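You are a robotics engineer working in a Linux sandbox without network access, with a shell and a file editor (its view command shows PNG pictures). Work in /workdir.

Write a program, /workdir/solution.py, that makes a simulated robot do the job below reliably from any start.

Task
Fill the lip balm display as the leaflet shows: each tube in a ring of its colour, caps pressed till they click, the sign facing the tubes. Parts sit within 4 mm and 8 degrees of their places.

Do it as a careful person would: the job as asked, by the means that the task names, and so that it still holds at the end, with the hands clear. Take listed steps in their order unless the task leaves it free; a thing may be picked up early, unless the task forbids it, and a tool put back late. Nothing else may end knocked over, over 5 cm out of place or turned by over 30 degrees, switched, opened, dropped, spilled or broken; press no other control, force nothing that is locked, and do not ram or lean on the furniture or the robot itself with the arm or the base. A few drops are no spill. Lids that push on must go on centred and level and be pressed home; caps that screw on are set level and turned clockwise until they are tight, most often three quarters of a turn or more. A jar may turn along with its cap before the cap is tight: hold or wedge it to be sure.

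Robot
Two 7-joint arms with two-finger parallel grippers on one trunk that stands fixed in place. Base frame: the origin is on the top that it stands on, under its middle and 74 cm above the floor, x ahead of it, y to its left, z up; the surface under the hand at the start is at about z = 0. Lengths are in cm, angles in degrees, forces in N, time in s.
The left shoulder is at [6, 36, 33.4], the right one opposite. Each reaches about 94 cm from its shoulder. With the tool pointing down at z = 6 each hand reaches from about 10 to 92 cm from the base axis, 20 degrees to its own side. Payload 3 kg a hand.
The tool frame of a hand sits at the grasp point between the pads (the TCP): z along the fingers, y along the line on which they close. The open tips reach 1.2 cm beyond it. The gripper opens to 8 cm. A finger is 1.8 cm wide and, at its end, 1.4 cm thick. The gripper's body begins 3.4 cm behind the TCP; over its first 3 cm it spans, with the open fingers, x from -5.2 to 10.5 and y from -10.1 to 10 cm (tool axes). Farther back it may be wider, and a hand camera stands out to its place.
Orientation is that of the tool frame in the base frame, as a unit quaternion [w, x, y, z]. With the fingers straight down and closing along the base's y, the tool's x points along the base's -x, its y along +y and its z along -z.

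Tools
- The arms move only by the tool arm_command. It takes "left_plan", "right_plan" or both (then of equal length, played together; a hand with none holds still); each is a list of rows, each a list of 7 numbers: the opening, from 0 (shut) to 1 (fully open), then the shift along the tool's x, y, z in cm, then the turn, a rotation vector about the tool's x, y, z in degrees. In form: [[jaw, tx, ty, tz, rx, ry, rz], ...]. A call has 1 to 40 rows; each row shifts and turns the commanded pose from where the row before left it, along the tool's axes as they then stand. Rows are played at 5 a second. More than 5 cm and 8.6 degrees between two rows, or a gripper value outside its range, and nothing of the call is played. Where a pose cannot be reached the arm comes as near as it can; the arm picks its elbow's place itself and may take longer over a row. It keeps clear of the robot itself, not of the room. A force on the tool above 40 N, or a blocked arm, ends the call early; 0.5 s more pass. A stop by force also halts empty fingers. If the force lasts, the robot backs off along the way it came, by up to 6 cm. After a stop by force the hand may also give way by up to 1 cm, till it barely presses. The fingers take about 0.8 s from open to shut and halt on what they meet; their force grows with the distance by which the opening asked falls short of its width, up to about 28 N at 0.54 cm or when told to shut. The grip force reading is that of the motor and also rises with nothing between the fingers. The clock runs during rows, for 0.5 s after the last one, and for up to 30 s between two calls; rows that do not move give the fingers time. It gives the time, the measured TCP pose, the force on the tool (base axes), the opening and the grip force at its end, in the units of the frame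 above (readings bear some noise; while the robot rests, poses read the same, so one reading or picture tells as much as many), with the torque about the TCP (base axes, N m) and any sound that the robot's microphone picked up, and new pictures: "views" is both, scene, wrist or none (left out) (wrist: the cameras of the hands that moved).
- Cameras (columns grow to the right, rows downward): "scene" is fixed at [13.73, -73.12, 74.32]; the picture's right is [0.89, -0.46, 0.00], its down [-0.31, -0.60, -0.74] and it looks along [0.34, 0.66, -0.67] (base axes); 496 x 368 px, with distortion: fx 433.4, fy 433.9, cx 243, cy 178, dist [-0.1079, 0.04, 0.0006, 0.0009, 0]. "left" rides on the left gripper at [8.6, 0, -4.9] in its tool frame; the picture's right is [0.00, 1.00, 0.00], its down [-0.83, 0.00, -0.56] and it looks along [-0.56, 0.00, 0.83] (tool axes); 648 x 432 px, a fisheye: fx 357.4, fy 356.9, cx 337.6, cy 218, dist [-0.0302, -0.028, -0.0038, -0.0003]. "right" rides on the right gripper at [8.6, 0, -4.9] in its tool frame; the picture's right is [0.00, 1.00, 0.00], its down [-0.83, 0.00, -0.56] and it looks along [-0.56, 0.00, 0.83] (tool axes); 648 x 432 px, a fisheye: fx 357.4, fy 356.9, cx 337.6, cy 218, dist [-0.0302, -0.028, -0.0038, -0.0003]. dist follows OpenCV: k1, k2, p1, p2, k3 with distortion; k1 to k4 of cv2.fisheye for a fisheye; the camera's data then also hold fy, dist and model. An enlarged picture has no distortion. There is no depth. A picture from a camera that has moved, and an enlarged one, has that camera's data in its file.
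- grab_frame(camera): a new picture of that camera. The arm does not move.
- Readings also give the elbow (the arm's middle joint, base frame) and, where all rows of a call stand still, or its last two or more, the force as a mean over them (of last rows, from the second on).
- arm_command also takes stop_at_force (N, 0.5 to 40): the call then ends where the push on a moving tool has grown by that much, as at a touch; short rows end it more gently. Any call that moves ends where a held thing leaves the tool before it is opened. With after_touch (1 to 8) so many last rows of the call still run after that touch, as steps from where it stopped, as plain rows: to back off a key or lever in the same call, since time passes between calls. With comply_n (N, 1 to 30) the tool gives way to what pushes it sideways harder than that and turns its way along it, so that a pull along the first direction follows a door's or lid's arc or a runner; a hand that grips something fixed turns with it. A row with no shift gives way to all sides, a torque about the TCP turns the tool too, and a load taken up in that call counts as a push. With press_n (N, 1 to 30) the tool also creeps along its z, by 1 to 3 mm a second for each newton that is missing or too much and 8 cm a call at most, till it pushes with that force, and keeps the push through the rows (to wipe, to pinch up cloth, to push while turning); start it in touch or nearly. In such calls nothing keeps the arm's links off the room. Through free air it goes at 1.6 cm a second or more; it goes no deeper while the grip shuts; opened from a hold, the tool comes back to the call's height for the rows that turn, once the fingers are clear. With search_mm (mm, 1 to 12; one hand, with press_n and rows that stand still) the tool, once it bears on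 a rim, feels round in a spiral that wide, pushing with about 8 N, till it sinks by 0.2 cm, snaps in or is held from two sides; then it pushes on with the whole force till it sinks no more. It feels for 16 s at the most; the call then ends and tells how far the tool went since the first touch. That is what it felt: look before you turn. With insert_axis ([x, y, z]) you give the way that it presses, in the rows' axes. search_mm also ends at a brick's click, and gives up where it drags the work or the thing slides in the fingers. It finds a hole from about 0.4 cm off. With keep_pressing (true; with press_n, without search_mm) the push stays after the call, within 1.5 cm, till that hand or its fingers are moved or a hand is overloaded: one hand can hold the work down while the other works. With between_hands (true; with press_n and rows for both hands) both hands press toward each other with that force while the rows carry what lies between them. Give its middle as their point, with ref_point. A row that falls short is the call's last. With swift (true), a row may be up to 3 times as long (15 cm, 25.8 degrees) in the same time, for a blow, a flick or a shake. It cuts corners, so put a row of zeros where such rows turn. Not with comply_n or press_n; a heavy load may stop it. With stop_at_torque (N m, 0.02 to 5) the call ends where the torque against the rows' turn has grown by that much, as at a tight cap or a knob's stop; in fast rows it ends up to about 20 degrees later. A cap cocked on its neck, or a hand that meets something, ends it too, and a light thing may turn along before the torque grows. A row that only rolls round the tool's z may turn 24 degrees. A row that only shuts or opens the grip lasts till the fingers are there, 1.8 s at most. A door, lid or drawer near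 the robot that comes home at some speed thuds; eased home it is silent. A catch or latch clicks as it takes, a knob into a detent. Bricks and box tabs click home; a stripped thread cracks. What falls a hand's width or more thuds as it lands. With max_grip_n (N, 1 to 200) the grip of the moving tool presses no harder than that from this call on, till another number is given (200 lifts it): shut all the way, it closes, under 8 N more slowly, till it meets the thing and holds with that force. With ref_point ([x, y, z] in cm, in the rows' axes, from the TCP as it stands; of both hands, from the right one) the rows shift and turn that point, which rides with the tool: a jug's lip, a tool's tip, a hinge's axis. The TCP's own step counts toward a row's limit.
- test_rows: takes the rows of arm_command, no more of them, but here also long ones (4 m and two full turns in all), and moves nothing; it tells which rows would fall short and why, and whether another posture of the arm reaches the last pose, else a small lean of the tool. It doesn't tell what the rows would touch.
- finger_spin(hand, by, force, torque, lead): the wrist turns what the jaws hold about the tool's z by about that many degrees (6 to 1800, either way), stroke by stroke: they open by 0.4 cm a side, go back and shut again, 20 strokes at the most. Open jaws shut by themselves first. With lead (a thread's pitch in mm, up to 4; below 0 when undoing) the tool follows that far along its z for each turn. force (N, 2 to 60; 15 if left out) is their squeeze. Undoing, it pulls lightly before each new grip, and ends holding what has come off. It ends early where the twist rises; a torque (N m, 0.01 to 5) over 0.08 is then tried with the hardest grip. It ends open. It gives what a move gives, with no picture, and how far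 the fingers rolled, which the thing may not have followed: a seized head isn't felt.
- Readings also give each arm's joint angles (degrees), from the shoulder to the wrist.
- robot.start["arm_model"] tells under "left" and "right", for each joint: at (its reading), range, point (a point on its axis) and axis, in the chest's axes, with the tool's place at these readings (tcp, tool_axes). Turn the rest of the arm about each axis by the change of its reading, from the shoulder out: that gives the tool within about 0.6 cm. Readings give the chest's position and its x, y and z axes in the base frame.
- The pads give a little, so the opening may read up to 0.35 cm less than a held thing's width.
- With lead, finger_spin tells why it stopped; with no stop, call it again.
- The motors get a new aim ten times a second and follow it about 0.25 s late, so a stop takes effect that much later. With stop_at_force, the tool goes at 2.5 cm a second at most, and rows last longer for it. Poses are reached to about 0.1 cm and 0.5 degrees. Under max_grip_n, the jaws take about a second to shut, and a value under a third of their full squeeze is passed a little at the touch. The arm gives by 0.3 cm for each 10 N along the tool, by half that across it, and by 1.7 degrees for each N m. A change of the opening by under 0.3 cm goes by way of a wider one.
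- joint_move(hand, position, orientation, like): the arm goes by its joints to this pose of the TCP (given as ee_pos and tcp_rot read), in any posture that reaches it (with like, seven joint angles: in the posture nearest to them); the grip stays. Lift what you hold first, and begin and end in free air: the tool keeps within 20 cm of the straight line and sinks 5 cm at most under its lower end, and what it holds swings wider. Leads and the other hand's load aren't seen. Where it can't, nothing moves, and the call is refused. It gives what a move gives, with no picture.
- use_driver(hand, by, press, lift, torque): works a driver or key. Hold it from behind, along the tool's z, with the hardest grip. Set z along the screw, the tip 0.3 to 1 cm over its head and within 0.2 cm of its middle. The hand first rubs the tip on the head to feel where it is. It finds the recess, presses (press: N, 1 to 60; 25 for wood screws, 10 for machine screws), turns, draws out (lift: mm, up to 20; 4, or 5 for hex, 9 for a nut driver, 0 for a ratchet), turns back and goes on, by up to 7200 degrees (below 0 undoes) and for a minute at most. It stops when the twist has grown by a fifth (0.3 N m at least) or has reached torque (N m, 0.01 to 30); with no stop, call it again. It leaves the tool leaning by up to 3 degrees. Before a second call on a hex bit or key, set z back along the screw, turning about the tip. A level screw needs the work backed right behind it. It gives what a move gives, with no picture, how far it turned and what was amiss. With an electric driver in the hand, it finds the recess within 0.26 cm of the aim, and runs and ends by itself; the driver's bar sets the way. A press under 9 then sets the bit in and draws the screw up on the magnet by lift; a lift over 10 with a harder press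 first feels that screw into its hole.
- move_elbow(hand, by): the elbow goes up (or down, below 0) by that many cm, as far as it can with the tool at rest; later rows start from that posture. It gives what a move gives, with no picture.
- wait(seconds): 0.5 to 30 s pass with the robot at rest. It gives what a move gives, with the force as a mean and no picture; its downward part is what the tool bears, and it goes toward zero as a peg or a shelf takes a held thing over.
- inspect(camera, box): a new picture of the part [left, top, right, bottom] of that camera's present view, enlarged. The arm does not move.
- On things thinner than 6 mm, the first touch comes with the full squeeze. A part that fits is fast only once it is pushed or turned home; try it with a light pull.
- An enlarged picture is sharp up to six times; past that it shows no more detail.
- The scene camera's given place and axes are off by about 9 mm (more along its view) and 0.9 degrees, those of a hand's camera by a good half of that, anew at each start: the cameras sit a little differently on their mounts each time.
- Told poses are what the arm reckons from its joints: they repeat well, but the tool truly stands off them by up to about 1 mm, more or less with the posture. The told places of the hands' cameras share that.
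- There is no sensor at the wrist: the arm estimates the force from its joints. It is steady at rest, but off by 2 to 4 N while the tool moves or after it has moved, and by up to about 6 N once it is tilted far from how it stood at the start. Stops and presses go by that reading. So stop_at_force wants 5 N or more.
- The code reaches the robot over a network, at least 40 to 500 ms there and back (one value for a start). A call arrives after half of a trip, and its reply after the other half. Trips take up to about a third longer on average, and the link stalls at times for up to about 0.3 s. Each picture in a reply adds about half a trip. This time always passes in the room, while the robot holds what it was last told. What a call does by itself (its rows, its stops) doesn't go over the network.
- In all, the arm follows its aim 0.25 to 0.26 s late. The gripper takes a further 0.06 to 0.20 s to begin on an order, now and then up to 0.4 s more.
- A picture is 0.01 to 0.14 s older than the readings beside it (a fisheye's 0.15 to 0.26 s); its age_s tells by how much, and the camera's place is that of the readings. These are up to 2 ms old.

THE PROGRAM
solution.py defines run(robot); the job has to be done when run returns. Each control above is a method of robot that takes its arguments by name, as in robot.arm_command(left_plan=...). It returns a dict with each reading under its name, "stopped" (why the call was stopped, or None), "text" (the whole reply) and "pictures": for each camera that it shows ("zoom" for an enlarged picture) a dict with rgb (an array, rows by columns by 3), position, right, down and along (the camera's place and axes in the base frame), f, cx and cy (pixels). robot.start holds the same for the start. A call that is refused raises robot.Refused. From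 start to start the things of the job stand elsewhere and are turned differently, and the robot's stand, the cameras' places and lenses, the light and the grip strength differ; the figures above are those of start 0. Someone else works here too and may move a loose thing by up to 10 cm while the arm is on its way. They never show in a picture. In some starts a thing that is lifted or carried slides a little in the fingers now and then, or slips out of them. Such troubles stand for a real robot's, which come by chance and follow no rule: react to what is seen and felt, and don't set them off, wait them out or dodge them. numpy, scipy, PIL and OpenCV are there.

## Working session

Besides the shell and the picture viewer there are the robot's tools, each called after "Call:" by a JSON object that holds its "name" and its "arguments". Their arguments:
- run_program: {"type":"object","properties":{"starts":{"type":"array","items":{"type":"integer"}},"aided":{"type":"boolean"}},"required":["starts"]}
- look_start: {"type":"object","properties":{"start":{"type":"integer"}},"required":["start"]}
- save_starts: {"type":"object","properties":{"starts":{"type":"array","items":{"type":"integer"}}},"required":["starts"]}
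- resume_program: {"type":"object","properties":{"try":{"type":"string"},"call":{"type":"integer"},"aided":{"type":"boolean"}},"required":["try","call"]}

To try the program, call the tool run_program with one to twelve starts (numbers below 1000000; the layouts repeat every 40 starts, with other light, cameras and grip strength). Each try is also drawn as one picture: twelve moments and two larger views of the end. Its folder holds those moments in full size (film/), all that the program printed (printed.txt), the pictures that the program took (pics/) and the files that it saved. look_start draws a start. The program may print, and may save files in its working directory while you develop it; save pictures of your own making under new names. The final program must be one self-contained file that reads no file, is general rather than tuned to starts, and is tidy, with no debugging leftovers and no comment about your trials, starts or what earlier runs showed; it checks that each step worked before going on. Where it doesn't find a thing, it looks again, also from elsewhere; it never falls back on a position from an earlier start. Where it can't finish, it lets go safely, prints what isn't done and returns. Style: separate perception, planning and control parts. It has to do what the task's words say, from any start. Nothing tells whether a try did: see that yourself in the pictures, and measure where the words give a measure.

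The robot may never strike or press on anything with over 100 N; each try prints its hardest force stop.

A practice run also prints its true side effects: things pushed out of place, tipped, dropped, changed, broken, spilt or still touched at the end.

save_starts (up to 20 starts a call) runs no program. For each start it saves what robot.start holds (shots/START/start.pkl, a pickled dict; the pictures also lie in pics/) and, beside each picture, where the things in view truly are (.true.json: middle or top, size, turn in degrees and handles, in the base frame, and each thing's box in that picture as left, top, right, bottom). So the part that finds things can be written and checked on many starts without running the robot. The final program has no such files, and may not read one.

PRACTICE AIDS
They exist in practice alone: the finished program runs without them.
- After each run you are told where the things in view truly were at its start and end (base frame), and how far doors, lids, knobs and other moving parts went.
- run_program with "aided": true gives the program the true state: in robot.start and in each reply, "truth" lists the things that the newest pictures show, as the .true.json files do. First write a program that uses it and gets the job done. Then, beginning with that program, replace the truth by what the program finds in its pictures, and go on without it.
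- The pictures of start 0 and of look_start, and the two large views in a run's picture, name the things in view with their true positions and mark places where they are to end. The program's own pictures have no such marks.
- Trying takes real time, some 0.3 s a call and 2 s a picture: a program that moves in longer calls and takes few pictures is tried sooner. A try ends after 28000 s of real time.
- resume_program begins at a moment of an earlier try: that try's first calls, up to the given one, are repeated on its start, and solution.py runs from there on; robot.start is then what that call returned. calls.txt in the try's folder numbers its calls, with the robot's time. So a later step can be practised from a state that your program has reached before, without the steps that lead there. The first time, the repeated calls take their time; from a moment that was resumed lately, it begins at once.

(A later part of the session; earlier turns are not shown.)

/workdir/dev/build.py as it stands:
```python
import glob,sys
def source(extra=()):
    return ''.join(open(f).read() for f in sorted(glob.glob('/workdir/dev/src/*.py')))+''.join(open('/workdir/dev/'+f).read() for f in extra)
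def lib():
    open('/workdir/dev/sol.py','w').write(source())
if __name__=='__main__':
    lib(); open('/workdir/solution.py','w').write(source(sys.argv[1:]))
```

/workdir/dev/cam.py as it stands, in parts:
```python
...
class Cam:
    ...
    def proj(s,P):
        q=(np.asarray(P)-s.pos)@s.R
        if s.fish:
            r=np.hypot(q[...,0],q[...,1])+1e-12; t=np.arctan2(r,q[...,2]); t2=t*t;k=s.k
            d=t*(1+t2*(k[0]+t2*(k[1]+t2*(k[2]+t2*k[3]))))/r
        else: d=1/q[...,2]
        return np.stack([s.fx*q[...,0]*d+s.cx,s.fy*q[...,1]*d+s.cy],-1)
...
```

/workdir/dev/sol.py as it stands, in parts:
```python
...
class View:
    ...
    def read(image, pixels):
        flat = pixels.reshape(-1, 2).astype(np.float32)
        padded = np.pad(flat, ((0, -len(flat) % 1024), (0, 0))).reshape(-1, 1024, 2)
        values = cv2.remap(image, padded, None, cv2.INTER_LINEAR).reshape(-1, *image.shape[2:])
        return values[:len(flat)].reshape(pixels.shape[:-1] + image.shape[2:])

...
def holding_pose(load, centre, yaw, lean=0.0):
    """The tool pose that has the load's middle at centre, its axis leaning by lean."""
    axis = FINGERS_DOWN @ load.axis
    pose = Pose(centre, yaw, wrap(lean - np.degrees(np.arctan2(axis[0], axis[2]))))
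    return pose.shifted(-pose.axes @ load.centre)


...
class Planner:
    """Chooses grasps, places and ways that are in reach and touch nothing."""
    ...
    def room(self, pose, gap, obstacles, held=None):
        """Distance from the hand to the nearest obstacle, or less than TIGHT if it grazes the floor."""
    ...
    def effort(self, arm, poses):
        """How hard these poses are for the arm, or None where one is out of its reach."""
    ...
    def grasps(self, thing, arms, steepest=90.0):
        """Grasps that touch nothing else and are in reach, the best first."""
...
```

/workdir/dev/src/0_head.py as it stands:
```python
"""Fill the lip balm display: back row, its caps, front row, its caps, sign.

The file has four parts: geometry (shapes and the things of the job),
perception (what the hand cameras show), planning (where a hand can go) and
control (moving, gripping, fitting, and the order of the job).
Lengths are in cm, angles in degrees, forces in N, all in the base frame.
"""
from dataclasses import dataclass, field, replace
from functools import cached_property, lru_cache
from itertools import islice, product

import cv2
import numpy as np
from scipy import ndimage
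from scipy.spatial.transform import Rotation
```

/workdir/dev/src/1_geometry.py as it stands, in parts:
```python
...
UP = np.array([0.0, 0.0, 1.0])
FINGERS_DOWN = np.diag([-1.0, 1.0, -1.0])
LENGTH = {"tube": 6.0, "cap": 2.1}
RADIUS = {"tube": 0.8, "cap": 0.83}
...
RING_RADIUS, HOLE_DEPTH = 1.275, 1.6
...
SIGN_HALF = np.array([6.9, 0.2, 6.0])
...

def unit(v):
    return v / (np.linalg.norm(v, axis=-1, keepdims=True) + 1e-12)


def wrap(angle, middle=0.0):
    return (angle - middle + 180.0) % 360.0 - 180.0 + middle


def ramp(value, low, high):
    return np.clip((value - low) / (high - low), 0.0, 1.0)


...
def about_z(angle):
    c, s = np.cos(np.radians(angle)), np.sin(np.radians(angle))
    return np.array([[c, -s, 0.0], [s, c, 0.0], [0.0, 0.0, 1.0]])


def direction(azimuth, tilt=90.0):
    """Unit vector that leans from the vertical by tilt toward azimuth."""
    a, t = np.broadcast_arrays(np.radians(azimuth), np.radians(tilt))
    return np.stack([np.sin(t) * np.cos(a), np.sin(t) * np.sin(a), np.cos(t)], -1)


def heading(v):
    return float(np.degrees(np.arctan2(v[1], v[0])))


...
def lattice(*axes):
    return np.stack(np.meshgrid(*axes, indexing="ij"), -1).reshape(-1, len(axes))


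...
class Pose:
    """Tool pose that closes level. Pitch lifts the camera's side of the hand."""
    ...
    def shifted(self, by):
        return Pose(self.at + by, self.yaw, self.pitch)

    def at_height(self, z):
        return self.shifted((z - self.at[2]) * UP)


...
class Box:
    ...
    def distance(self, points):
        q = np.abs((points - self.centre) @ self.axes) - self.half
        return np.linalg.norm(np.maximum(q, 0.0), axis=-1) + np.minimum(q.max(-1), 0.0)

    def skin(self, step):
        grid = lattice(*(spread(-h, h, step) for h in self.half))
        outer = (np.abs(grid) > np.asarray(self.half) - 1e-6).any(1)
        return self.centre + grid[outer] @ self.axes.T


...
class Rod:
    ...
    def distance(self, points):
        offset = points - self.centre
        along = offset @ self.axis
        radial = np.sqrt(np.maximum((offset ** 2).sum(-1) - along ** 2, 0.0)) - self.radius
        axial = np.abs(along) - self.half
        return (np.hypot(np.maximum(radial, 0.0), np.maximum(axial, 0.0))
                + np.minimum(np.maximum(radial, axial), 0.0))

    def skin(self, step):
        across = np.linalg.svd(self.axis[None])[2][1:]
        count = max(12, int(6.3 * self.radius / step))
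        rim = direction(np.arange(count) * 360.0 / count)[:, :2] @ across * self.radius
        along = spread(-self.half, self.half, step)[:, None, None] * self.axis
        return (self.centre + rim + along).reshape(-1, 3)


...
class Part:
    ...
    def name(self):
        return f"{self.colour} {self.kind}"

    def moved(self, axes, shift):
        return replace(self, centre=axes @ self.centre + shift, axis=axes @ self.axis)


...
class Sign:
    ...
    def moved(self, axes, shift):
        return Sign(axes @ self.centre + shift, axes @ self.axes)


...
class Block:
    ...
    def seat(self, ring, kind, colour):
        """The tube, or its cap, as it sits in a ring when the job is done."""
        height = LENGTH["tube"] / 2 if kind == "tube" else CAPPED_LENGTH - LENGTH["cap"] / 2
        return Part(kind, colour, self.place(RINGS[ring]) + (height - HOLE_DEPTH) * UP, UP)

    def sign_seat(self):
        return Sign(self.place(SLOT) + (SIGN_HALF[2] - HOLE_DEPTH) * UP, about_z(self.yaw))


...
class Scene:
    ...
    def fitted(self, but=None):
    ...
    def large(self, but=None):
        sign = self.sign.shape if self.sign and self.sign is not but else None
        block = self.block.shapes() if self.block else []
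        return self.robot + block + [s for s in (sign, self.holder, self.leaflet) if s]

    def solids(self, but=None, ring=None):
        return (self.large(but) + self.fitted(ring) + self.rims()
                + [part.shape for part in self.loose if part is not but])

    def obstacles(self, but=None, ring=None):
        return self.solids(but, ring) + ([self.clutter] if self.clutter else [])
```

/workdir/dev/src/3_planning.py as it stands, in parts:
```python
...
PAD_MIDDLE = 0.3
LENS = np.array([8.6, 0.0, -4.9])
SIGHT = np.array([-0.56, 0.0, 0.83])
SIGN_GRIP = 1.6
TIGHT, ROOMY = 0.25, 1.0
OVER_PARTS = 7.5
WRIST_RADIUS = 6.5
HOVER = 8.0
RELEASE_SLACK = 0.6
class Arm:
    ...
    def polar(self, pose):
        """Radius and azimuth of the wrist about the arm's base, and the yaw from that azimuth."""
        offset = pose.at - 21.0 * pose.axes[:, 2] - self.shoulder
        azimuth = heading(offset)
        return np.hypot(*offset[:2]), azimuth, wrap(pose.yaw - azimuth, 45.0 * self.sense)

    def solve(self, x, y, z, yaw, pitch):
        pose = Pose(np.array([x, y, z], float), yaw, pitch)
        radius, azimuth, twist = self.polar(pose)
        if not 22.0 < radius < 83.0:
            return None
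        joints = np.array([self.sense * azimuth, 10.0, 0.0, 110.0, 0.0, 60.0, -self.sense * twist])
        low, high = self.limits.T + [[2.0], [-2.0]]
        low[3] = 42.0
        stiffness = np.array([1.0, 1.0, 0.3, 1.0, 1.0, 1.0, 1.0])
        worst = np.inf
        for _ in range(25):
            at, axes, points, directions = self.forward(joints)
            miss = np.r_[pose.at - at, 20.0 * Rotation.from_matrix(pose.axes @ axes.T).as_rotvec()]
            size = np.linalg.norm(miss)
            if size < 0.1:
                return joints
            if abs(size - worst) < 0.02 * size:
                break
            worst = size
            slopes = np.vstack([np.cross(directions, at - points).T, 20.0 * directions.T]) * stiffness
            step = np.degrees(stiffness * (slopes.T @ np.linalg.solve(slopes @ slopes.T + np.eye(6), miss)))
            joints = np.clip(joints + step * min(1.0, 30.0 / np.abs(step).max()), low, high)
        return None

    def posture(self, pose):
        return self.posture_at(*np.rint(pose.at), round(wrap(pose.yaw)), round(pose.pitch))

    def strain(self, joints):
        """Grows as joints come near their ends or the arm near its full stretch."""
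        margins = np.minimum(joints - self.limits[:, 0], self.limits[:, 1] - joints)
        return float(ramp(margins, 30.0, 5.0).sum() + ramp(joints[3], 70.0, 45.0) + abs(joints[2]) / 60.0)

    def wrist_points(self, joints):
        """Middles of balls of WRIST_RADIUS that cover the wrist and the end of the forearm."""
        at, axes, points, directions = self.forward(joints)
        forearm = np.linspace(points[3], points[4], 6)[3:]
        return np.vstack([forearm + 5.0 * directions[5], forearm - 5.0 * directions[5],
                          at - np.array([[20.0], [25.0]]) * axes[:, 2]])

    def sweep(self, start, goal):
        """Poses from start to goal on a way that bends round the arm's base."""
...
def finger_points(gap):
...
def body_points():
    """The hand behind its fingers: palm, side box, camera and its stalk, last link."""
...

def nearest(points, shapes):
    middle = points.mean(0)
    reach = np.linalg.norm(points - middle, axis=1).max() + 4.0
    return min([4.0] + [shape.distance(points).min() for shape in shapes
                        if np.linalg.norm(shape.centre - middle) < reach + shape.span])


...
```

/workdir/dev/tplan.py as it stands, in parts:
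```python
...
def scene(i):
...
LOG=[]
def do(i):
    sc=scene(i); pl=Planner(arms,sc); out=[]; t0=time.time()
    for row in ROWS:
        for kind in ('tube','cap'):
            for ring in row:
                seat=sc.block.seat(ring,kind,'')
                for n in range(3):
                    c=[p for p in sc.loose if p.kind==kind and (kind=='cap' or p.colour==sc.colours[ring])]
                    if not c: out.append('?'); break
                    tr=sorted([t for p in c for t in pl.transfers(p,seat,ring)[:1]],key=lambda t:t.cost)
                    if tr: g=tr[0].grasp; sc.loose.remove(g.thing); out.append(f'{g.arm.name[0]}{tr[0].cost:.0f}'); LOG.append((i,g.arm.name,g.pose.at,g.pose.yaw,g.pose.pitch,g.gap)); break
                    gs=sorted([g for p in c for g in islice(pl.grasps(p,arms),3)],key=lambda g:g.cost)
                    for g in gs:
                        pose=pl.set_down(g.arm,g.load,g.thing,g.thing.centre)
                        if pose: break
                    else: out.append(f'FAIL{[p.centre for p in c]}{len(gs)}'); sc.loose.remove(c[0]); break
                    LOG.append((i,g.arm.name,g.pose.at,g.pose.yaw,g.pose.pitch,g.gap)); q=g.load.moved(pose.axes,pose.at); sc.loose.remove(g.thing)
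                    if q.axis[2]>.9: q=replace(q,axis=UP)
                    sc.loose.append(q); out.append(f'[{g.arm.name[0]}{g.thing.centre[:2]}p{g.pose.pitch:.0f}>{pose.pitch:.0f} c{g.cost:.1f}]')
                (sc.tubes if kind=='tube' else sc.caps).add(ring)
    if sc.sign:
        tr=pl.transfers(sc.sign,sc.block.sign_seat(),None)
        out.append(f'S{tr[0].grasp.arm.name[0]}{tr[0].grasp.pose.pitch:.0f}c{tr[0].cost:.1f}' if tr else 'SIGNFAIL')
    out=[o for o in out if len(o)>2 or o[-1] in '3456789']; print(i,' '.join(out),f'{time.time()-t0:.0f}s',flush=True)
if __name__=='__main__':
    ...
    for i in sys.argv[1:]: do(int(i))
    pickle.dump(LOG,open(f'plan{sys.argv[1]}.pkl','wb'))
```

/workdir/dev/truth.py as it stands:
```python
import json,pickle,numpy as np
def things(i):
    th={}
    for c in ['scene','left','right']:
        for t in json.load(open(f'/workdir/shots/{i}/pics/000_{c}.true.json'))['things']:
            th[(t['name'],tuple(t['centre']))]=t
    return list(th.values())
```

```bash
cd /workdir/dev; pgrep -af tplan; cat > t.py <<'E'
from tplan import *
import cProfile,pstats
sc=scene(10); pl=Planner(arms,sc); sc.tubes={0,1,2,3,4}; sc.caps={0,1,2,3}
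p=[p for p in sc.loose if p.colour=='orange'][0]
g=next(pl.grasps(p,arms)); seat=sc.block.seat(5,'tube','')
print(sc.block.yaw,seat.centre)
for yaw in range(0,360,10):
    pose=holding_pose(g.load,seat.centre,sc.block.yaw+yaw)
    r=pl.room(pose,2.2,sc.obstacles(None,5))
    if r>0: print(yaw,pose.at,round(r,2),[pl.effort(a,[pose]) for a in arms])
pr=cProfile.Profile(); pr.enable(); do(18); pr.disable()
pstats.Stats(pr).sort_stats('cumtime').print_stats(14)
E
OMP_NUM_THREADS=1 timeout 400 python t.py | cut -c1-150
```

```text
5.0 [29.6  6.8  4.2]
0 [29.6  6.8  5.4] 0.1 [0.5918730219650468, 4.994607685314618e-06]
40 [29.6  6.8  5.4] 0.11 [0.8487761259958567, 3.246451044965405e-06]
140 [29.6  6.8  5.4] 0.11 [0.5923423501789209, 1.30177837170375e-06]
180 [29.6  6.8  5.4] 0.1 [0.5925710361298283, 2.4561102936832177e-06]
220 [29.6  6.8  5.4] 0.11 [0.5926364094438737, 4.204436567751412e-06]
260 [29.6  6.8  5.4] 0.45 [0.592507873014541, 1.0000057285953787]
270 [29.6  6.8  5.4] 0.52 [0.5924507391866198, None]
280 [29.6  6.8  5.4] 0.45 [0.5923866564193269, None]
320 [29.6  6.8  5.4] 0.11 [0.5921016773796617, 0.27299494009692277]
18 r4 l3 r4 [l[23.8 44.2]p30>30 c2.5] Sr0c0.0 129s
         60760716 function calls (60760714 primitive calls) in 128.852 seconds

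   Ordered by: cumulative time
   List reduced from 286 to 14 due to restriction <14>

   ncalls  tottime  percall  cumtime  percall filename:lineno(function)
        1    0.004    0.004  129.410  129.410 /workdir/dev/tplan.py:23(do)
       37    0.092    0.002  127.300    3.441 /workdir/dev/sol.py:1191(transfers)
      717    0.841    0.001  103.736    0.145 /workdir/dev/sol.py:1145(grasps)
    43214    2.657    0.000   60.164    0.001 /workdir/dev/sol.py:1071(room)
    73294    5.042    0.000   56.902    0.001 /workdir/dev/sol.py:1012(nearest)
    16085    0.480    0.000   39.754    0.002 /workdir/dev/sol.py:1085(effort)
  2807462   26.092    0.000   26.092    0.000 {method 'reduce' of 'numpy.ufunc' objects}
    22071    0.333    0.000   25.785    0.001 /workdir/dev/sol.py:960(posture)
     8770    4.976    0.001   25.282    0.003 /workdir/dev/sol.py:936(solve)
      115    0.078    0.001   25.166    0.219 /workdir/dev/sol.py:1172(seatings)
   467562   16.009    0.000   23.449    0.000 /workdir/dev/sol.py:142(distance)
   264091    6.481    0.000   21.137    0.000 /workdir/dev/sol.py:121(distance)
    15589    1.049    0.000   14.644    0.001 /workdir/dev/sol.py:1099(hidden_share)
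```

```bash
cd /workdir/dev; python - <<'E'
s=open('src/3_planning.py').read()
head=s[:s.index("def nearest(points")]
tail='''def norms(vectors):
    return np.sqrt(np.einsum("...i,...i", vectors, vectors))


class Cloud:
    """Points that ride with the tool, in bunches for quick tests of many poses."""

    def __init__(self, points):
        cells = np.unique(np.floor(points / 2.4), axis=0, return_inverse=True)[1].ravel()
        bunches = [points[cells == k] for k in range(cells.max() + 1)]
        size = max(len(bunch) for bunch in bunches)
        self.points = np.array([np.resize(bunch, (size, 3)) for bunch in bunches])
        self.middles = (self.points.max(1) + self.points.min(1)) / 2
        self.radii = norms(self.points - self.middles[:, None]).max(1)

    def distances(self, poses, shapes, limit):
        """For each pose the distance to the nearest shape, or limit if that is less."""
        at, axes = np.array([p.at for p in poses]), np.array([p.axes for p in poses])
        middles = at[:, None] + self.middles @ axes.transpose(0, 2, 1)
        best = np.full(len(poses), float(limit))
        for shape in shapes:
            if norms(at - shape.centre).min() < shape.span + 22.0:
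                rough = shape.distance(middles)
                best = np.minimum(best, (rough + self.radii).min(1))
                k, bunch = np.nonzero((rough - self.radii < best[:, None]) & (best[:, None] > 0.0))
                if len(k):
                    points = at[k, None] + self.points[bunch] @ axes[k].transpose(0, 2, 1)
                    np.minimum.at(best, k, shape.distance(points).min(1))
        return best


@lru_cache(maxsize=None)
def hand_clouds(gap):
    return Cloud(finger_points(gap)), Cloud(body_points())


def in_hand(thing, at, axes):
    return thing.moved(axes.T, -axes.T @ at)


def holding_pose(load, centre, yaw, lean=0.0):
    """The tool pose that has the load's middle at centre, its axis leaning by lean."""
    axis = FINGERS_DOWN @ load.axis
    pose = Pose(centre, yaw, wrap(lean - np.degrees(np.arctan2(axis[0], axis[2]))))
    return pose.shifted(-pose.axes @ load.centre)


def lowest(shape):
    return float(shape.skin(1.0)[:, 2].min())


def squared(thing, pose):
    """The thing in the tool's frame once the pads have closed on it and squared it."""
    load = in_hand(thing, pose.at, pose.axes)
    if load.kind == "sign":
        return load
    keep = np.array([0, 1, 0]) if abs(load.axis[1]) > 0.8 else np.array([1, 0, 1])
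    return replace(load, centre=load.centre * [1, 0, 1], axis=unit(load.axis * keep))


def width_across(load):
    """The width along the closing line of a thing that is given in the tool's frame."""
    if load.kind == "sign":
        return 2 * SIGN_HALF[1]
    along = min(abs(load.axis[1]), 1.0)
    return LENGTH[load.kind] * along + 2 * RADIUS[load.kind] * np.sqrt(1.0 - along ** 2)


@dataclass(eq=False)
class Grasp:
    arm: Arm
    thing: object
    pose: Pose
    gap: float
    cost: float

    @property
    def load(self):
        return squared(self.thing, self.pose)


@dataclass(eq=False)
class Transfer:
    """A grasp, and the tool's pose when it lets go: in the seat, or on a free spot."""
    grasp: Grasp
    goal: Pose
    cost: float
    seats: bool


class Planner:
    """Chooses grasps, places and ways that are in reach and touch nothing."""

    def __init__(self, arms, scene):
        self.arms, self.scene = arms, scene

    def rooms(self, poses, gap, obstacles, held=None, limit=ROOMY):
        """For each pose the room round the hand; below 0 where it comes too near the floor."""
        fingers, body = hand_clouds(round(gap, 1))
        floors = [Box(-UP * 50.0, np.eye(3), np.array([500.0, 500.0, 50.0]))] + self.scene.trays
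        rooms = np.minimum(fingers.distances(poses, obstacles, limit),
                           body.distances(poses, obstacles + ([held] if held else []), limit))
        grounded = (fingers.distances(poses, floors, 0.2) < 0.1) | (body.distances(poses, floors, 0.4) < 0.3)
        return np.where(grounded, -1.0, rooms)

    def effort(self, arm, poses):
        """How hard these poses are for the arm, or None where one is out of its reach."""
        others = [s for s in self.scene.large() if norms(s.centre[:2] - arm.shoulder[:2]) > 1.0]
        effort = 0.0
        for pose in poses:
            joints = arm.posture(pose)
            if joints is None:
                return None
            wrist = arm.wrist_points(joints)
            if min(wrist[:, 2].min() - 3.0, *(s.distance(wrist).min() for s in others)) < WRIST_RADIUS:
                return None
            effort = max(effort, arm.strain(joints))
        return effort

    def best_in_reach(self, arm, poses, costs, count=2):
        """(cost, index) of the cheapest few poses that the arm reaches, also hovering over them."""
        found = []
        guesses = costs + np.array([arm.guess(pose) for pose in poses])
        for k in np.argsort(guesses):
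            if len(found) == count or not np.isfinite(guesses[k]):
                break
            effort = self.effort(arm, [poses[k], poses[k].shifted(HOVER * UP)])
            if effort is not None:
                found.append((guesses[k] + effort, k))
        return found

    @staticmethod
    def hidden_shares(poses, target, shapes):
        """For each pose, how much of a small target other things hide from the camera."""
        eyes = np.array([pose.at + pose.axes @ LENS for pose in poses])[:, None, None]
        points = (target + np.vstack([np.eye(3), -np.eye(3)]) * 0.8)[:, None]
        rays = points + np.linspace(0.05, 0.9, 24)[:, None] * (eyes - points)
        hidden = np.zeros(rays.shape[:2], bool)
        for shape in shapes:
            if shape.distance(target) < 10.0:
                hidden |= shape.distance(rays).min(-1) < 0.0
        return hidden.mean(1)

    # --- Grasps ---

    @staticmethod
    def styles(thing):
        """Ways to hold a thing: the price of their awkwardness, and their poses."""
        def around(pad, yaw, pitch):
            pose = Pose(pad, yaw, pitch)
            return pose.shifted(-PAD_MIDDLE * pose.axes[:, 2])

        def reach_below(pitch):
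            return 0.9 * (np.cos(np.radians(pitch)) + abs(np.sin(np.radians(pitch))))

        def all_round(pad, off, pitch):
            return [around(pad + off * direction(yaw), yaw, pitch) for yaw in np.arange(0.0, 360.0, 10.0)]

        if thing.kind == "sign":
            pad = thing.centre + (SIGN_HALF[2] - SIGN_GRIP) * thing.axis
            for yaw, pitch in product((0.0, 180.0), (0.0, 10.0, -10.0, 20.0, -20.0)):
                yield abs(pitch) / 10.0, lambda a=(pad, thing.yaw + yaw, pitch): [around(*a)]
        elif abs(thing.axis[2]) > 0.9:
            heights = (3.9, 2.9) if thing.kind == "tube" else (1.4, 2.0)
            pitches = (0.0, 10.0, -10.0, 20.0, -20.0, 30.0, -30.0, -35.0, 40.0, -40.0, 50.0, 55.0)
            for pitch, k, off in product(pitches, (0, 1), (0.0, 0.35, -0.35)):
                height = max(heights[k], reach_below(pitch) + 0.3) - LENGTH[thing.kind] / 2
                price = 0.8 * k + 8.0 * abs(off) + abs(pitch - (0.0 if thing.upright else 45.0)) / 15.0
                yield price, lambda a=(thing.centre + height * UP, off, pitch): all_round(*a)
        else:
            skews = [0.0, 15.0, -15.0, 30.0, -30.0] + ([90.0, 75.0, 105.0] if thing.kind == "cap" else [])
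            stations = (0.3, -0.7) if thing.kind == "tube" else (0.2,)
            pitches = (0.0, 15.0, -15.0, 25.0, -25.0, -33.0, -37.0, 35.0, 45.0, 50.0)
            floor = lowest(thing.shape)
            for skew, side, pitch, station in product(skews, (0.0, 180.0), pitches, stations):
                endwise = abs(skew) > 45.0
                pad = thing.centre + (0.0 if endwise else station) * thing.axis
                pad = pad + max(0.0, floor + reach_below(pitch) + 0.2 - pad[2]) * UP
                righting = 0.0 if endwise else pitch if side == 0.0 else -pitch
                price = (min(abs(skew), abs(skew - 90.0)) / 15.0 + endwise + 0.3 * (station < 0)
                         + (abs(righting - 45.0) / 15.0 if righting > 30.0 else 2.5 + abs(pitch) / 30.0))
                yield price, lambda a=(pad, heading(thing.axis) + side + skew, pitch): [around(*a)]

    def grasps(self, thing, poses, price, arms):
        """The best few of these poses for each arm that touch nothing else and are in reach."""
        arms = [arm for arm in arms if any(np.isfinite(arm.guess(pose)) for pose in poses)]
        if not arms:
            return []
        obstacles = self.scene.obstacles(but=thing)
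        gaps = width_across(in_hand(thing, poses[0].at, poses[0].axes)) + np.array([1.6, 0.8])
        costs = np.array([crowding(self.rooms(poses, gap, obstacles, thing.shape)) for gap in gaps]) + [[0.0], [0.5]]
        cost = price + costs.min(0)
        if thing.kind != "sign" and np.isfinite(cost).any():
            raised = [pose.shifted(3.0 * UP) for pose in poses]
            cost += 2.0 * self.hidden_shares(raised, thing.centre + 0.5 * UP, self.scene.solids(but=thing))
        return [Grasp(arm, thing, poses[k], gaps[costs[:, k].argmin()], total)
                for arm in arms for total, k in self.best_in_reach(arm, poses, cost)]

    # --- Places ---

    def seatings(self, arm, load, seat, ring):
        """(cost, pose) for the tool with the load in its seat, the best first."""
        if load.kind == "sign":
            yaws, obstacles = [seat.yaw + 180.0 * (load.axes[0, 0] > 0)], self.scene.obstacles(self.scene.sign)
        else:
            yaws, obstacles = self.scene.block.yaw + np.arange(0.0, 360.0, 10.0), self.scene.obstacles(ring=ring)
        poses = [holding_pose(load, seat.centre, yaw) for yaw in yaws]
        costs = crowding(self.rooms(poses, width_across(load) + RELEASE_SLACK, obstacles))
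        if load.kind != "sign":
            costs += 3.0 * self.hidden_shares([pose.shifted(4.0 * UP) for pose in poses],
                                              seat.foot + (HOLE_DEPTH + 0.85) * UP,
                                              self.scene.large() + self.scene.fitted(ring))
        return [(cost, poses[k]) for cost, k in sorted(self.best_in_reach(arm, poses, costs))]

    def free_spots(self, thing):
        """Open places on the bare table that both arms reach, the best first."""
        spots = lattice(np.arange(18.0, 55.0, 2.0), np.arange(-30.0, 31.0, 2.0), [1.0])
        obstacles = self.scene.obstacles(but=thing) + self.scene.trays
        room = np.min([shape.distance(spots) for shape in obstacles], axis=0)
        tall = np.min([shape.distance(spots + 6.0 * UP) for shape in obstacles], axis=0)
        radii = np.array([norms(spots[:, :2] - arm.shoulder[:2]) for arm in self.arms])
        awkward = (ramp(radii, 36.0, 28.0) + ramp(radii, 66.0, 76.0)).sum(0)
        away = norms(spots - thing.centre)
        merit = np.minimum(room, 6.0) + 0.5 * np.minimum(tall, 12.0) - 4.0 * awkward - 0.03 * away
        chosen = []
        for k in np.argsort(-merit):
            if len(chosen) < 8 and room[k] > 2.0 and all(norms(spots[k] - c) > 4.0 for c in chosen):
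                chosen.append(spots[k])
        return [spot * [1, 1, 0] for spot in chosen]

    def set_down(self, arm, load, thing):
        """A pose that stands the load up on a free spot, else one that lays it there."""
        obstacles = self.scene.obstacles(but=thing)
        level = holding_pose(load, np.zeros(3), 0.0).pitch
        if abs(load.axis[1]) > 0.8:
            leans = [-level]
        else:
            leans = [-np.sign(level) * a for a in ((0.0, 4.0) if load.kind == "tube" else (0.0, 6.0, 12.0, 18.0))]
            leans += sorted((90.0, -90.0, 70.0, -70.0), key=lambda a: abs(wrap(level + a)) - abs(a))
        spots, cargo = self.free_spots(thing), Cloud(load.shape.skin(0.7))
        for lean in leans:
            model = holding_pose(load, np.zeros(3), 0.0, lean)
            model = model.shifted(-lowest(load.moved(model.axes, model.at).shape) * UP)
            if not -45.0 < model.pitch < 56.0 or self.rooms([model.shifted([-99.0, 0.0, 0.0])], 3.0, [])[0] < 0:
                continue
            for spot in spots:
                poses = [Pose(spot + about_z(yaw) @ model.at, yaw, model.pitch) for yaw in np.arange(0.0, 360.0, 20.0)]
                rooms = np.minimum(self.rooms(poses, 3.2, obstacles, limit=2.0), cargo.distances(poses, obstacles, 2.0))
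                for _, k in sorted(self.best_in_reach(arm, poses, crowding(rooms - 0.5))):
                    return poses[k]
        return None

    def transfers(self, things, seat, ring, refused):
        """Ways to get one of the things into the seat, or else to a better spot, the best first."""
        styles = sorted(((price, thing, poses) for thing in things for price, poses in self.styles(thing)),
                        key=lambda style: style[0])
        seatings = {}

        def straight(price, thing, poses):
            if not (thing.kind == "sign" or thing.upright and price < 2.2):
                return []
            poses = poses()
            load = squared(thing, poses[0])
            key = tuple(np.round([*load.centre, *load.axis, poses[0].yaw], 1))
            if key not in seatings:
                seatings[key] = {arm: self.seatings(arm, load, seat, ring) for arm in self.arms}
            able = [arm for arm in self.arms if seatings[key][arm]]
            return [Transfer(grasp, goal, grasp.cost + cost, True) for grasp in self.grasps(thing, poses, price, able)
                    for cost, goal in seatings[key][grasp.arm][:1]]

        def by_a_free_spot(price, thing, poses):
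            grasps = sorted(self.grasps(thing, poses(), price, self.arms), key=lambda grasp: grasp.cost)
            goals = [self.set_down(grasp.arm, grasp.load, thing) for grasp in grasps]
            return [Transfer(grasp, goal, grasp.cost, False) for grasp, goal in zip(grasps, goals) if goal]

        for way in (straight,) if seat.kind == "sign" else (straight, by_a_free_spot):
            found, enough = [], np.inf
            for style in styles:
                if style[0] > enough:
                    break
                found += [transfer for transfer in way(*style) if not refused(transfer)]
                if found:
                    enough = min(enough, style[0] + min(1.0, min(t.grasp.cost for t in found) - style[0]) - 0.2)
            if found:
                return sorted(found, key=lambda transfer: transfer.cost)
        return []

    # --- Ways ---

    def route(self, arm, start, goal, gap, load=None, carried=None):
        """Legs from start to goal: up, across at the least safe height, and down."""
        obstacles = self.scene.obstacles(but=carried)
        clouds = [*hand_clouds(round(gap, 1))] + ([Cloud(load.shape.skin(0.7))] if load else [])
        short = norms((goal.at - start.at)[:2]) < 8.0 and abs(wrap(goal.yaw - start.yaw)) < 12.0
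        obstacles.append(Box(-UP * 50.0, np.eye(3), np.array([500.0, 500.0, 49.0 + (3.0 if short else OVER_PARTS)])))
        for height in np.arange(min(start.at[2], goal.at[2]), 40.0, 1.5):
            first, last = (pose.at_height(max(height, pose.at[2])) for pose in (start, goal))
            across = arm.sweep(first, last)
            if all(cloud.distances(across, obstacles, 1.1).min() > 1.0 for cloud in clouds):
                return [[first], across, [goal]]
        return None

    def lookout(self, grasp):
        """A pose above a grasp from which the camera looks steeply down on the thing."""
        lean = 0.0 if grasp.thing.kind == "sign" else ramp(grasp.pose.pitch, 25.0, 0.0)
        poses = [grasp.pose.shifted(rise * UP + lean * back * direction(grasp.pose.yaw))
                 for back, rise in product((5.0, 2.5, 0.0), (7.0, 9.0, 12.0))]
        for pose, room in zip(poses, self.rooms(poses, grasp.gap, self.scene.obstacles())):
            if room >= ROOMY and self.effort(grasp.arm, [pose]) is not None:
                return pose
        return grasp.pose.shifted(HOVER * UP)

    @staticmethod
    def aimed(target, yaw, pitch, distance):
        """The tool pose whose camera looks at target from that distance."""
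        pose = Pose(target, yaw, pitch)
        return pose.shifted(-pose.axes @ (LENS + distance * SIGHT))

    def viewpoints(self, arm, target, distances, count):
        """Poses that look at target from ways as different as the arm allows, in order of twist."""
        poses = [self.aimed(target, *way) for way in product(np.arange(0.0, 360.0, 20.0), (0.0, 20.0), distances)]
        rooms = self.rooms(poses, 8.0, self.scene.obstacles(), limit=2.5)
        rated = [(self.effort(arm, [pose]), pose) for pose, room in zip(poses, rooms) if room > 2.0]
        rated = sorted((r for r in rated if r[0] is not None), key=lambda r: r[0])
        poses = [pose for k, (effort, pose) in enumerate(rated) if effort < 0.8 or k < 2 * count]
        chosen = poses[:1]
        while len(chosen) < min(count, len(poses)):
            chosen.append(max(poses, key=lambda p: min(
                np.linalg.norm(p.axes - c.axes) + 0.02 * norms(p.at - c.at) for c in chosen)))
        return sorted(chosen, key=lambda pose: arm.polar(pose)[2])
'''
head=head.replace("TIGHT, ROOMY = 0.25, 1.0","TIGHT, ROOMY = 0.25, 1.3")
head=head.replace('''    def solve(self, x''','''    def guess(self, pose):
        """A quick price for the wrist's twist and stretch; infinite where plainly out of reach."""
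        radius, _, twist = self.polar(pose)
        twist = abs(twist - 45.0 * self.sense)
        if not 26.0 < radius < 81.0 or twist > 175.0:
            return np.inf
        return (twist / 200.0) ** 2 + 0.5 * ramp(radius, 34.0, 26.0) + 0.5 * ramp(radius, 70.0, 81.0)

    def solve(self, x''').replace('''        radius, azimuth, twist = self.polar(pose)
        if not 22.0 < radius < 83.0:
            return None
''','''        if not np.isfinite(self.guess(pose)):
            return None
        _, azimuth, twist = self.polar(pose)
''')
tail=tail.replace('''def norms(vectors):
    return np.sqrt(np.einsum("...i,...i", vectors, vectors))
''','''def crowding(rooms):
    """The price of having so little room; infinite where it is too little."""
    return np.where(rooms >= TIGHT, 2.0 * ramp(rooms, ROOMY, TIGHT), np.inf)
''')
open('src/3_planning.py','w').write(head+tail)
s=open('src/1_geometry.py').read()
s=s.replace('''def unit(v):
    return v / (np.linalg.norm(v, axis=-1, keepdims=True) + 1e-12)''','''def norms(vectors):
    return np.sqrt(np.einsum("...i,...i", vectors, vectors))


def unit(vectors):
    return vectors / (norms(vectors)[..., None] + 1e-12)''')
s=s.replace('''        return np.linalg.norm(np.maximum(q, 0.0), axis=-1) + np.minimum(q.max(-1), 0.0)''','''        deepest = np.maximum(np.maximum(q[..., 0], q[..., 1]), q[..., 2])
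        return norms(np.maximum(q, 0.0)) + np.minimum(deepest, 0.0)''')
s=s.replace("(offset ** 2).sum(-1) - along ** 2","norms(offset) ** 2 - along ** 2")
open('src/1_geometry.py','w').write(s)
s=open('src/0_head.py').read().replace("import islice, product","import product"); open('src/0_head.py','w').write(s)
s=open('tplan.py').read()
i=s.index("                    tr=sorted("); j=s.index("                    if q.axis[2]")
s=s[:i]+'''                    tr=pl.transfers(c,seat,ring,lambda t:False)
                    if not tr: out.append(f'FAIL{[p.centre for p in c]}'); sc.loose.remove(c[0]); break
                    g=tr[0].grasp; pose=tr[0].goal; sc.loose.remove(g.thing); LOG.append((i,g.arm.name,g.pose.at,g.pose.yaw,g.pose.pitch,g.gap))
                    if tr[0].seats: out.append(f'{g.arm.name[0]}{tr[0].cost:.0f}'); NP[g.pose.pitch]=NP.get(g.pose.pitch,0)+1; break
                    q=g.load.moved(pose.axes,pose.at)
'''+s[j:]
s=s.replace("LOG=[]","LOG=[];NP={}").replace("pl.transfers(sc.sign,sc.block.sign_seat(),None)","pl.transfers([sc.sign],sc.block.sign_seat(),None,lambda t:False)").replace("    pickle.dump(LOG","    print(NP); pickle.dump(LOG").replace("in '3456789'","in '56789'")
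open('tplan.py','w').write(s)
E
export OMP_NUM_THREADS=1; (timeout 500 python tplan.py $(seq 0 19) > a.txt 2>&1 & timeout 500 python tplan.py $(seq 20 39) > b.txt 2>&1; wait); cat a.txt b.txt
```

```text
442 1941
0 [l[45.1 25.5]p-35>-29 c4.4] Sr0c0.2 6s
1 r5 [l[ 24.2 -41.3]p-40>-40 c3.0] Sr0c0.6 5s
2 [r[34.1  5.9]p0>0 c3.9] [l[48.  0.]p45>-33 c1.5] Sl0c1.8 5s
3 Sl0c2.0 2s
4 l5 [l[18.6 32.6]p50>-28 c3.8] Sl0c1.2 4s
5 [l[50. 23.]p45>-33 c0.1] [l[41.8 37.1]p-35>-29 c5.4] Sr0c0.6 5s
6 Sl0c1.8 4s
7 [l[ 21.2 -34.7]p-40>-40 c4.2] [l[ 21.7 -39.1]p-40>-40 c2.9] Sl0c0.5 7s
8 [r[ 41.  -48.5]p0>0 c0.7] r6 [l[ 21.  -35.7]p-40>-40 c2.8] Sl0c0.7 8s
9 [l[ 20.6 -34.5]p-40>-40 c2.8] [l[ 32. -35.]p-10>-10 c0.8] [l[ 40. -20.]p0>0 c0.0] [l[ 40. -20.]p0>0 c0.0] l5 Sr0c0.7 6s
10 r5 [r[18.  36.2]p50>50 c5.0] Sr-10c1.9 8s
11 [r[ 51.5 -14.3]p0>0 c0.1] [l[ 44. -14.]p0>0 c0.0] [l[ 44. -14.]p0>0 c0.0] Sl0c2.0 5s
12 [r[ 18.9 -44.8]p40>40 c4.0] r5 [r[17.4 26.9]p40>40 c3.0] Sr0c0.3 7s
13 l5 [r[16.  31.3]p50>50 c5.1] FAIL[array([34.9, 34.9,  1.6])] Sr0c1.2 8s
14 Sl0c2.8 2s
15 r5 Sl0c0.6 4s
16 Sl0c1.2 3s
17 [l[ 21.2 -37.9]p-40>-40 c3.1] l5 [r[17.1 32.6]p50>50 c4.6] Sr0c0.3 7s
18 r5 Sr0c0.2 3s
19 [r[18.6 37.9]p50>50 c4.0] Sl0c1.1 2s
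{0.0: 185, -20.0: 8, 20.0: 12, 10.0: 26, -10.0: 27, 30.0: 11, -30.0: 5}
442 1941
20 [l[ 15.6 -26.2]p-40>-40 c2.8] Sr0c0.2 5s
21 r5 Sl0c2.1 5s
22 r5 Sr0c0.4 5s
23 [l[ 20.9 -37.7]p-40>-40 c3.1] Sl0c0.4 5s
24 FAIL[array([33.4, 34. ,  1.6])] Sr0c0.3 10s
25 [r[23.1 20.5]p45>-33 c1.4] Sr0c0.3 4s
26 r5 [l[46.2 25.3]p-35>-29 c4.0] [l[46.2 17.2]p-35>-29 c4.2] Sr0c1.7 7s
27 [r[14.2 25.2]p50>50 c3.7] Sl0c0.8 4s
28 Sr0c0.7 4s
29 Sr0c0.1 4s
30 [l[20.6 42.4]p40>40 c4.0] Sl0c1.0 3s
31 Sr0c0.2 6s
32 Sr0c0.1 4s
33 [l[ 17.1 -28.2]p-40>-40 c2.8] [r[21.7 35.7]p40>40 c3.3] Sr0c0.2 4s
34 Sl0c1.9 2s
35 [l[ 21.9 -34.8]p-35>-35 c2.5] Sl0c0.6 5s
36 Sl0c1.9 3s
37 [l[ 21.7 -34.5]p-35>-35 c2.4] Sl0c0.8 4s
38 [l[ 16.7 -30.5]p55>55 c4.1] [r[20.7 34.5]p40>40 c3.2] Sr0c0.3 5s
39 [l[ 17.1 -25. ]p-35>-35 c2.4] l5 Sl0c0.7 6s
{0.0: 183, 10.0: 21, 30.0: 10, -10.0: 27, -30.0: 10, -20.0: 16, 20.0: 8}
```

```bash
cd /workdir/dev; cat > t.py <<'E'
from cam import *
ims=[]
for i in range(40):
    p=load(f'/workdir/shots/{i}/start.pkl')['pictures']['scene']; c=Cam(p)
    uv=c.proj(np.array([[0,0,0.],[0,0,30]]))
    if (uv>10).all() and (uv[:,0]<480).all() and (uv[:,1]<360).all() and len(ims)<6:
        im=cv2.resize(p['rgb'][:,:,::-1],None,fx=1.3,fy=1.3)
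        for z in (0,10,20,30,40,50):
            a=np.linspace(0,6.3,30); q=c.proj(np.stack([6*np.cos(a),6*np.sin(a),z+0*a],1))*1.3
            cv2.polylines(im,[q.astype(np.int32)],True,(0,255,255))
        ims.append(im); print(i,c.pos)
while len(ims)<6: ims.append(ims[0]*0)
cv2.imwrite('v.png',np.vstack([np.hstack(ims[:3]),np.hstack(ims[3:])]))
E
python t.py
```

```text
2 [  15.1  -101.05   33.  ]
3 [  6.93   7.1  108.22]
4 [-2.23 81.35 61.33]
5 [ 2.12 11.36 99.54]
6 [ -0.76 -74.81  77.6 ]
7 [ 12.9  -81.19  70.86]
```

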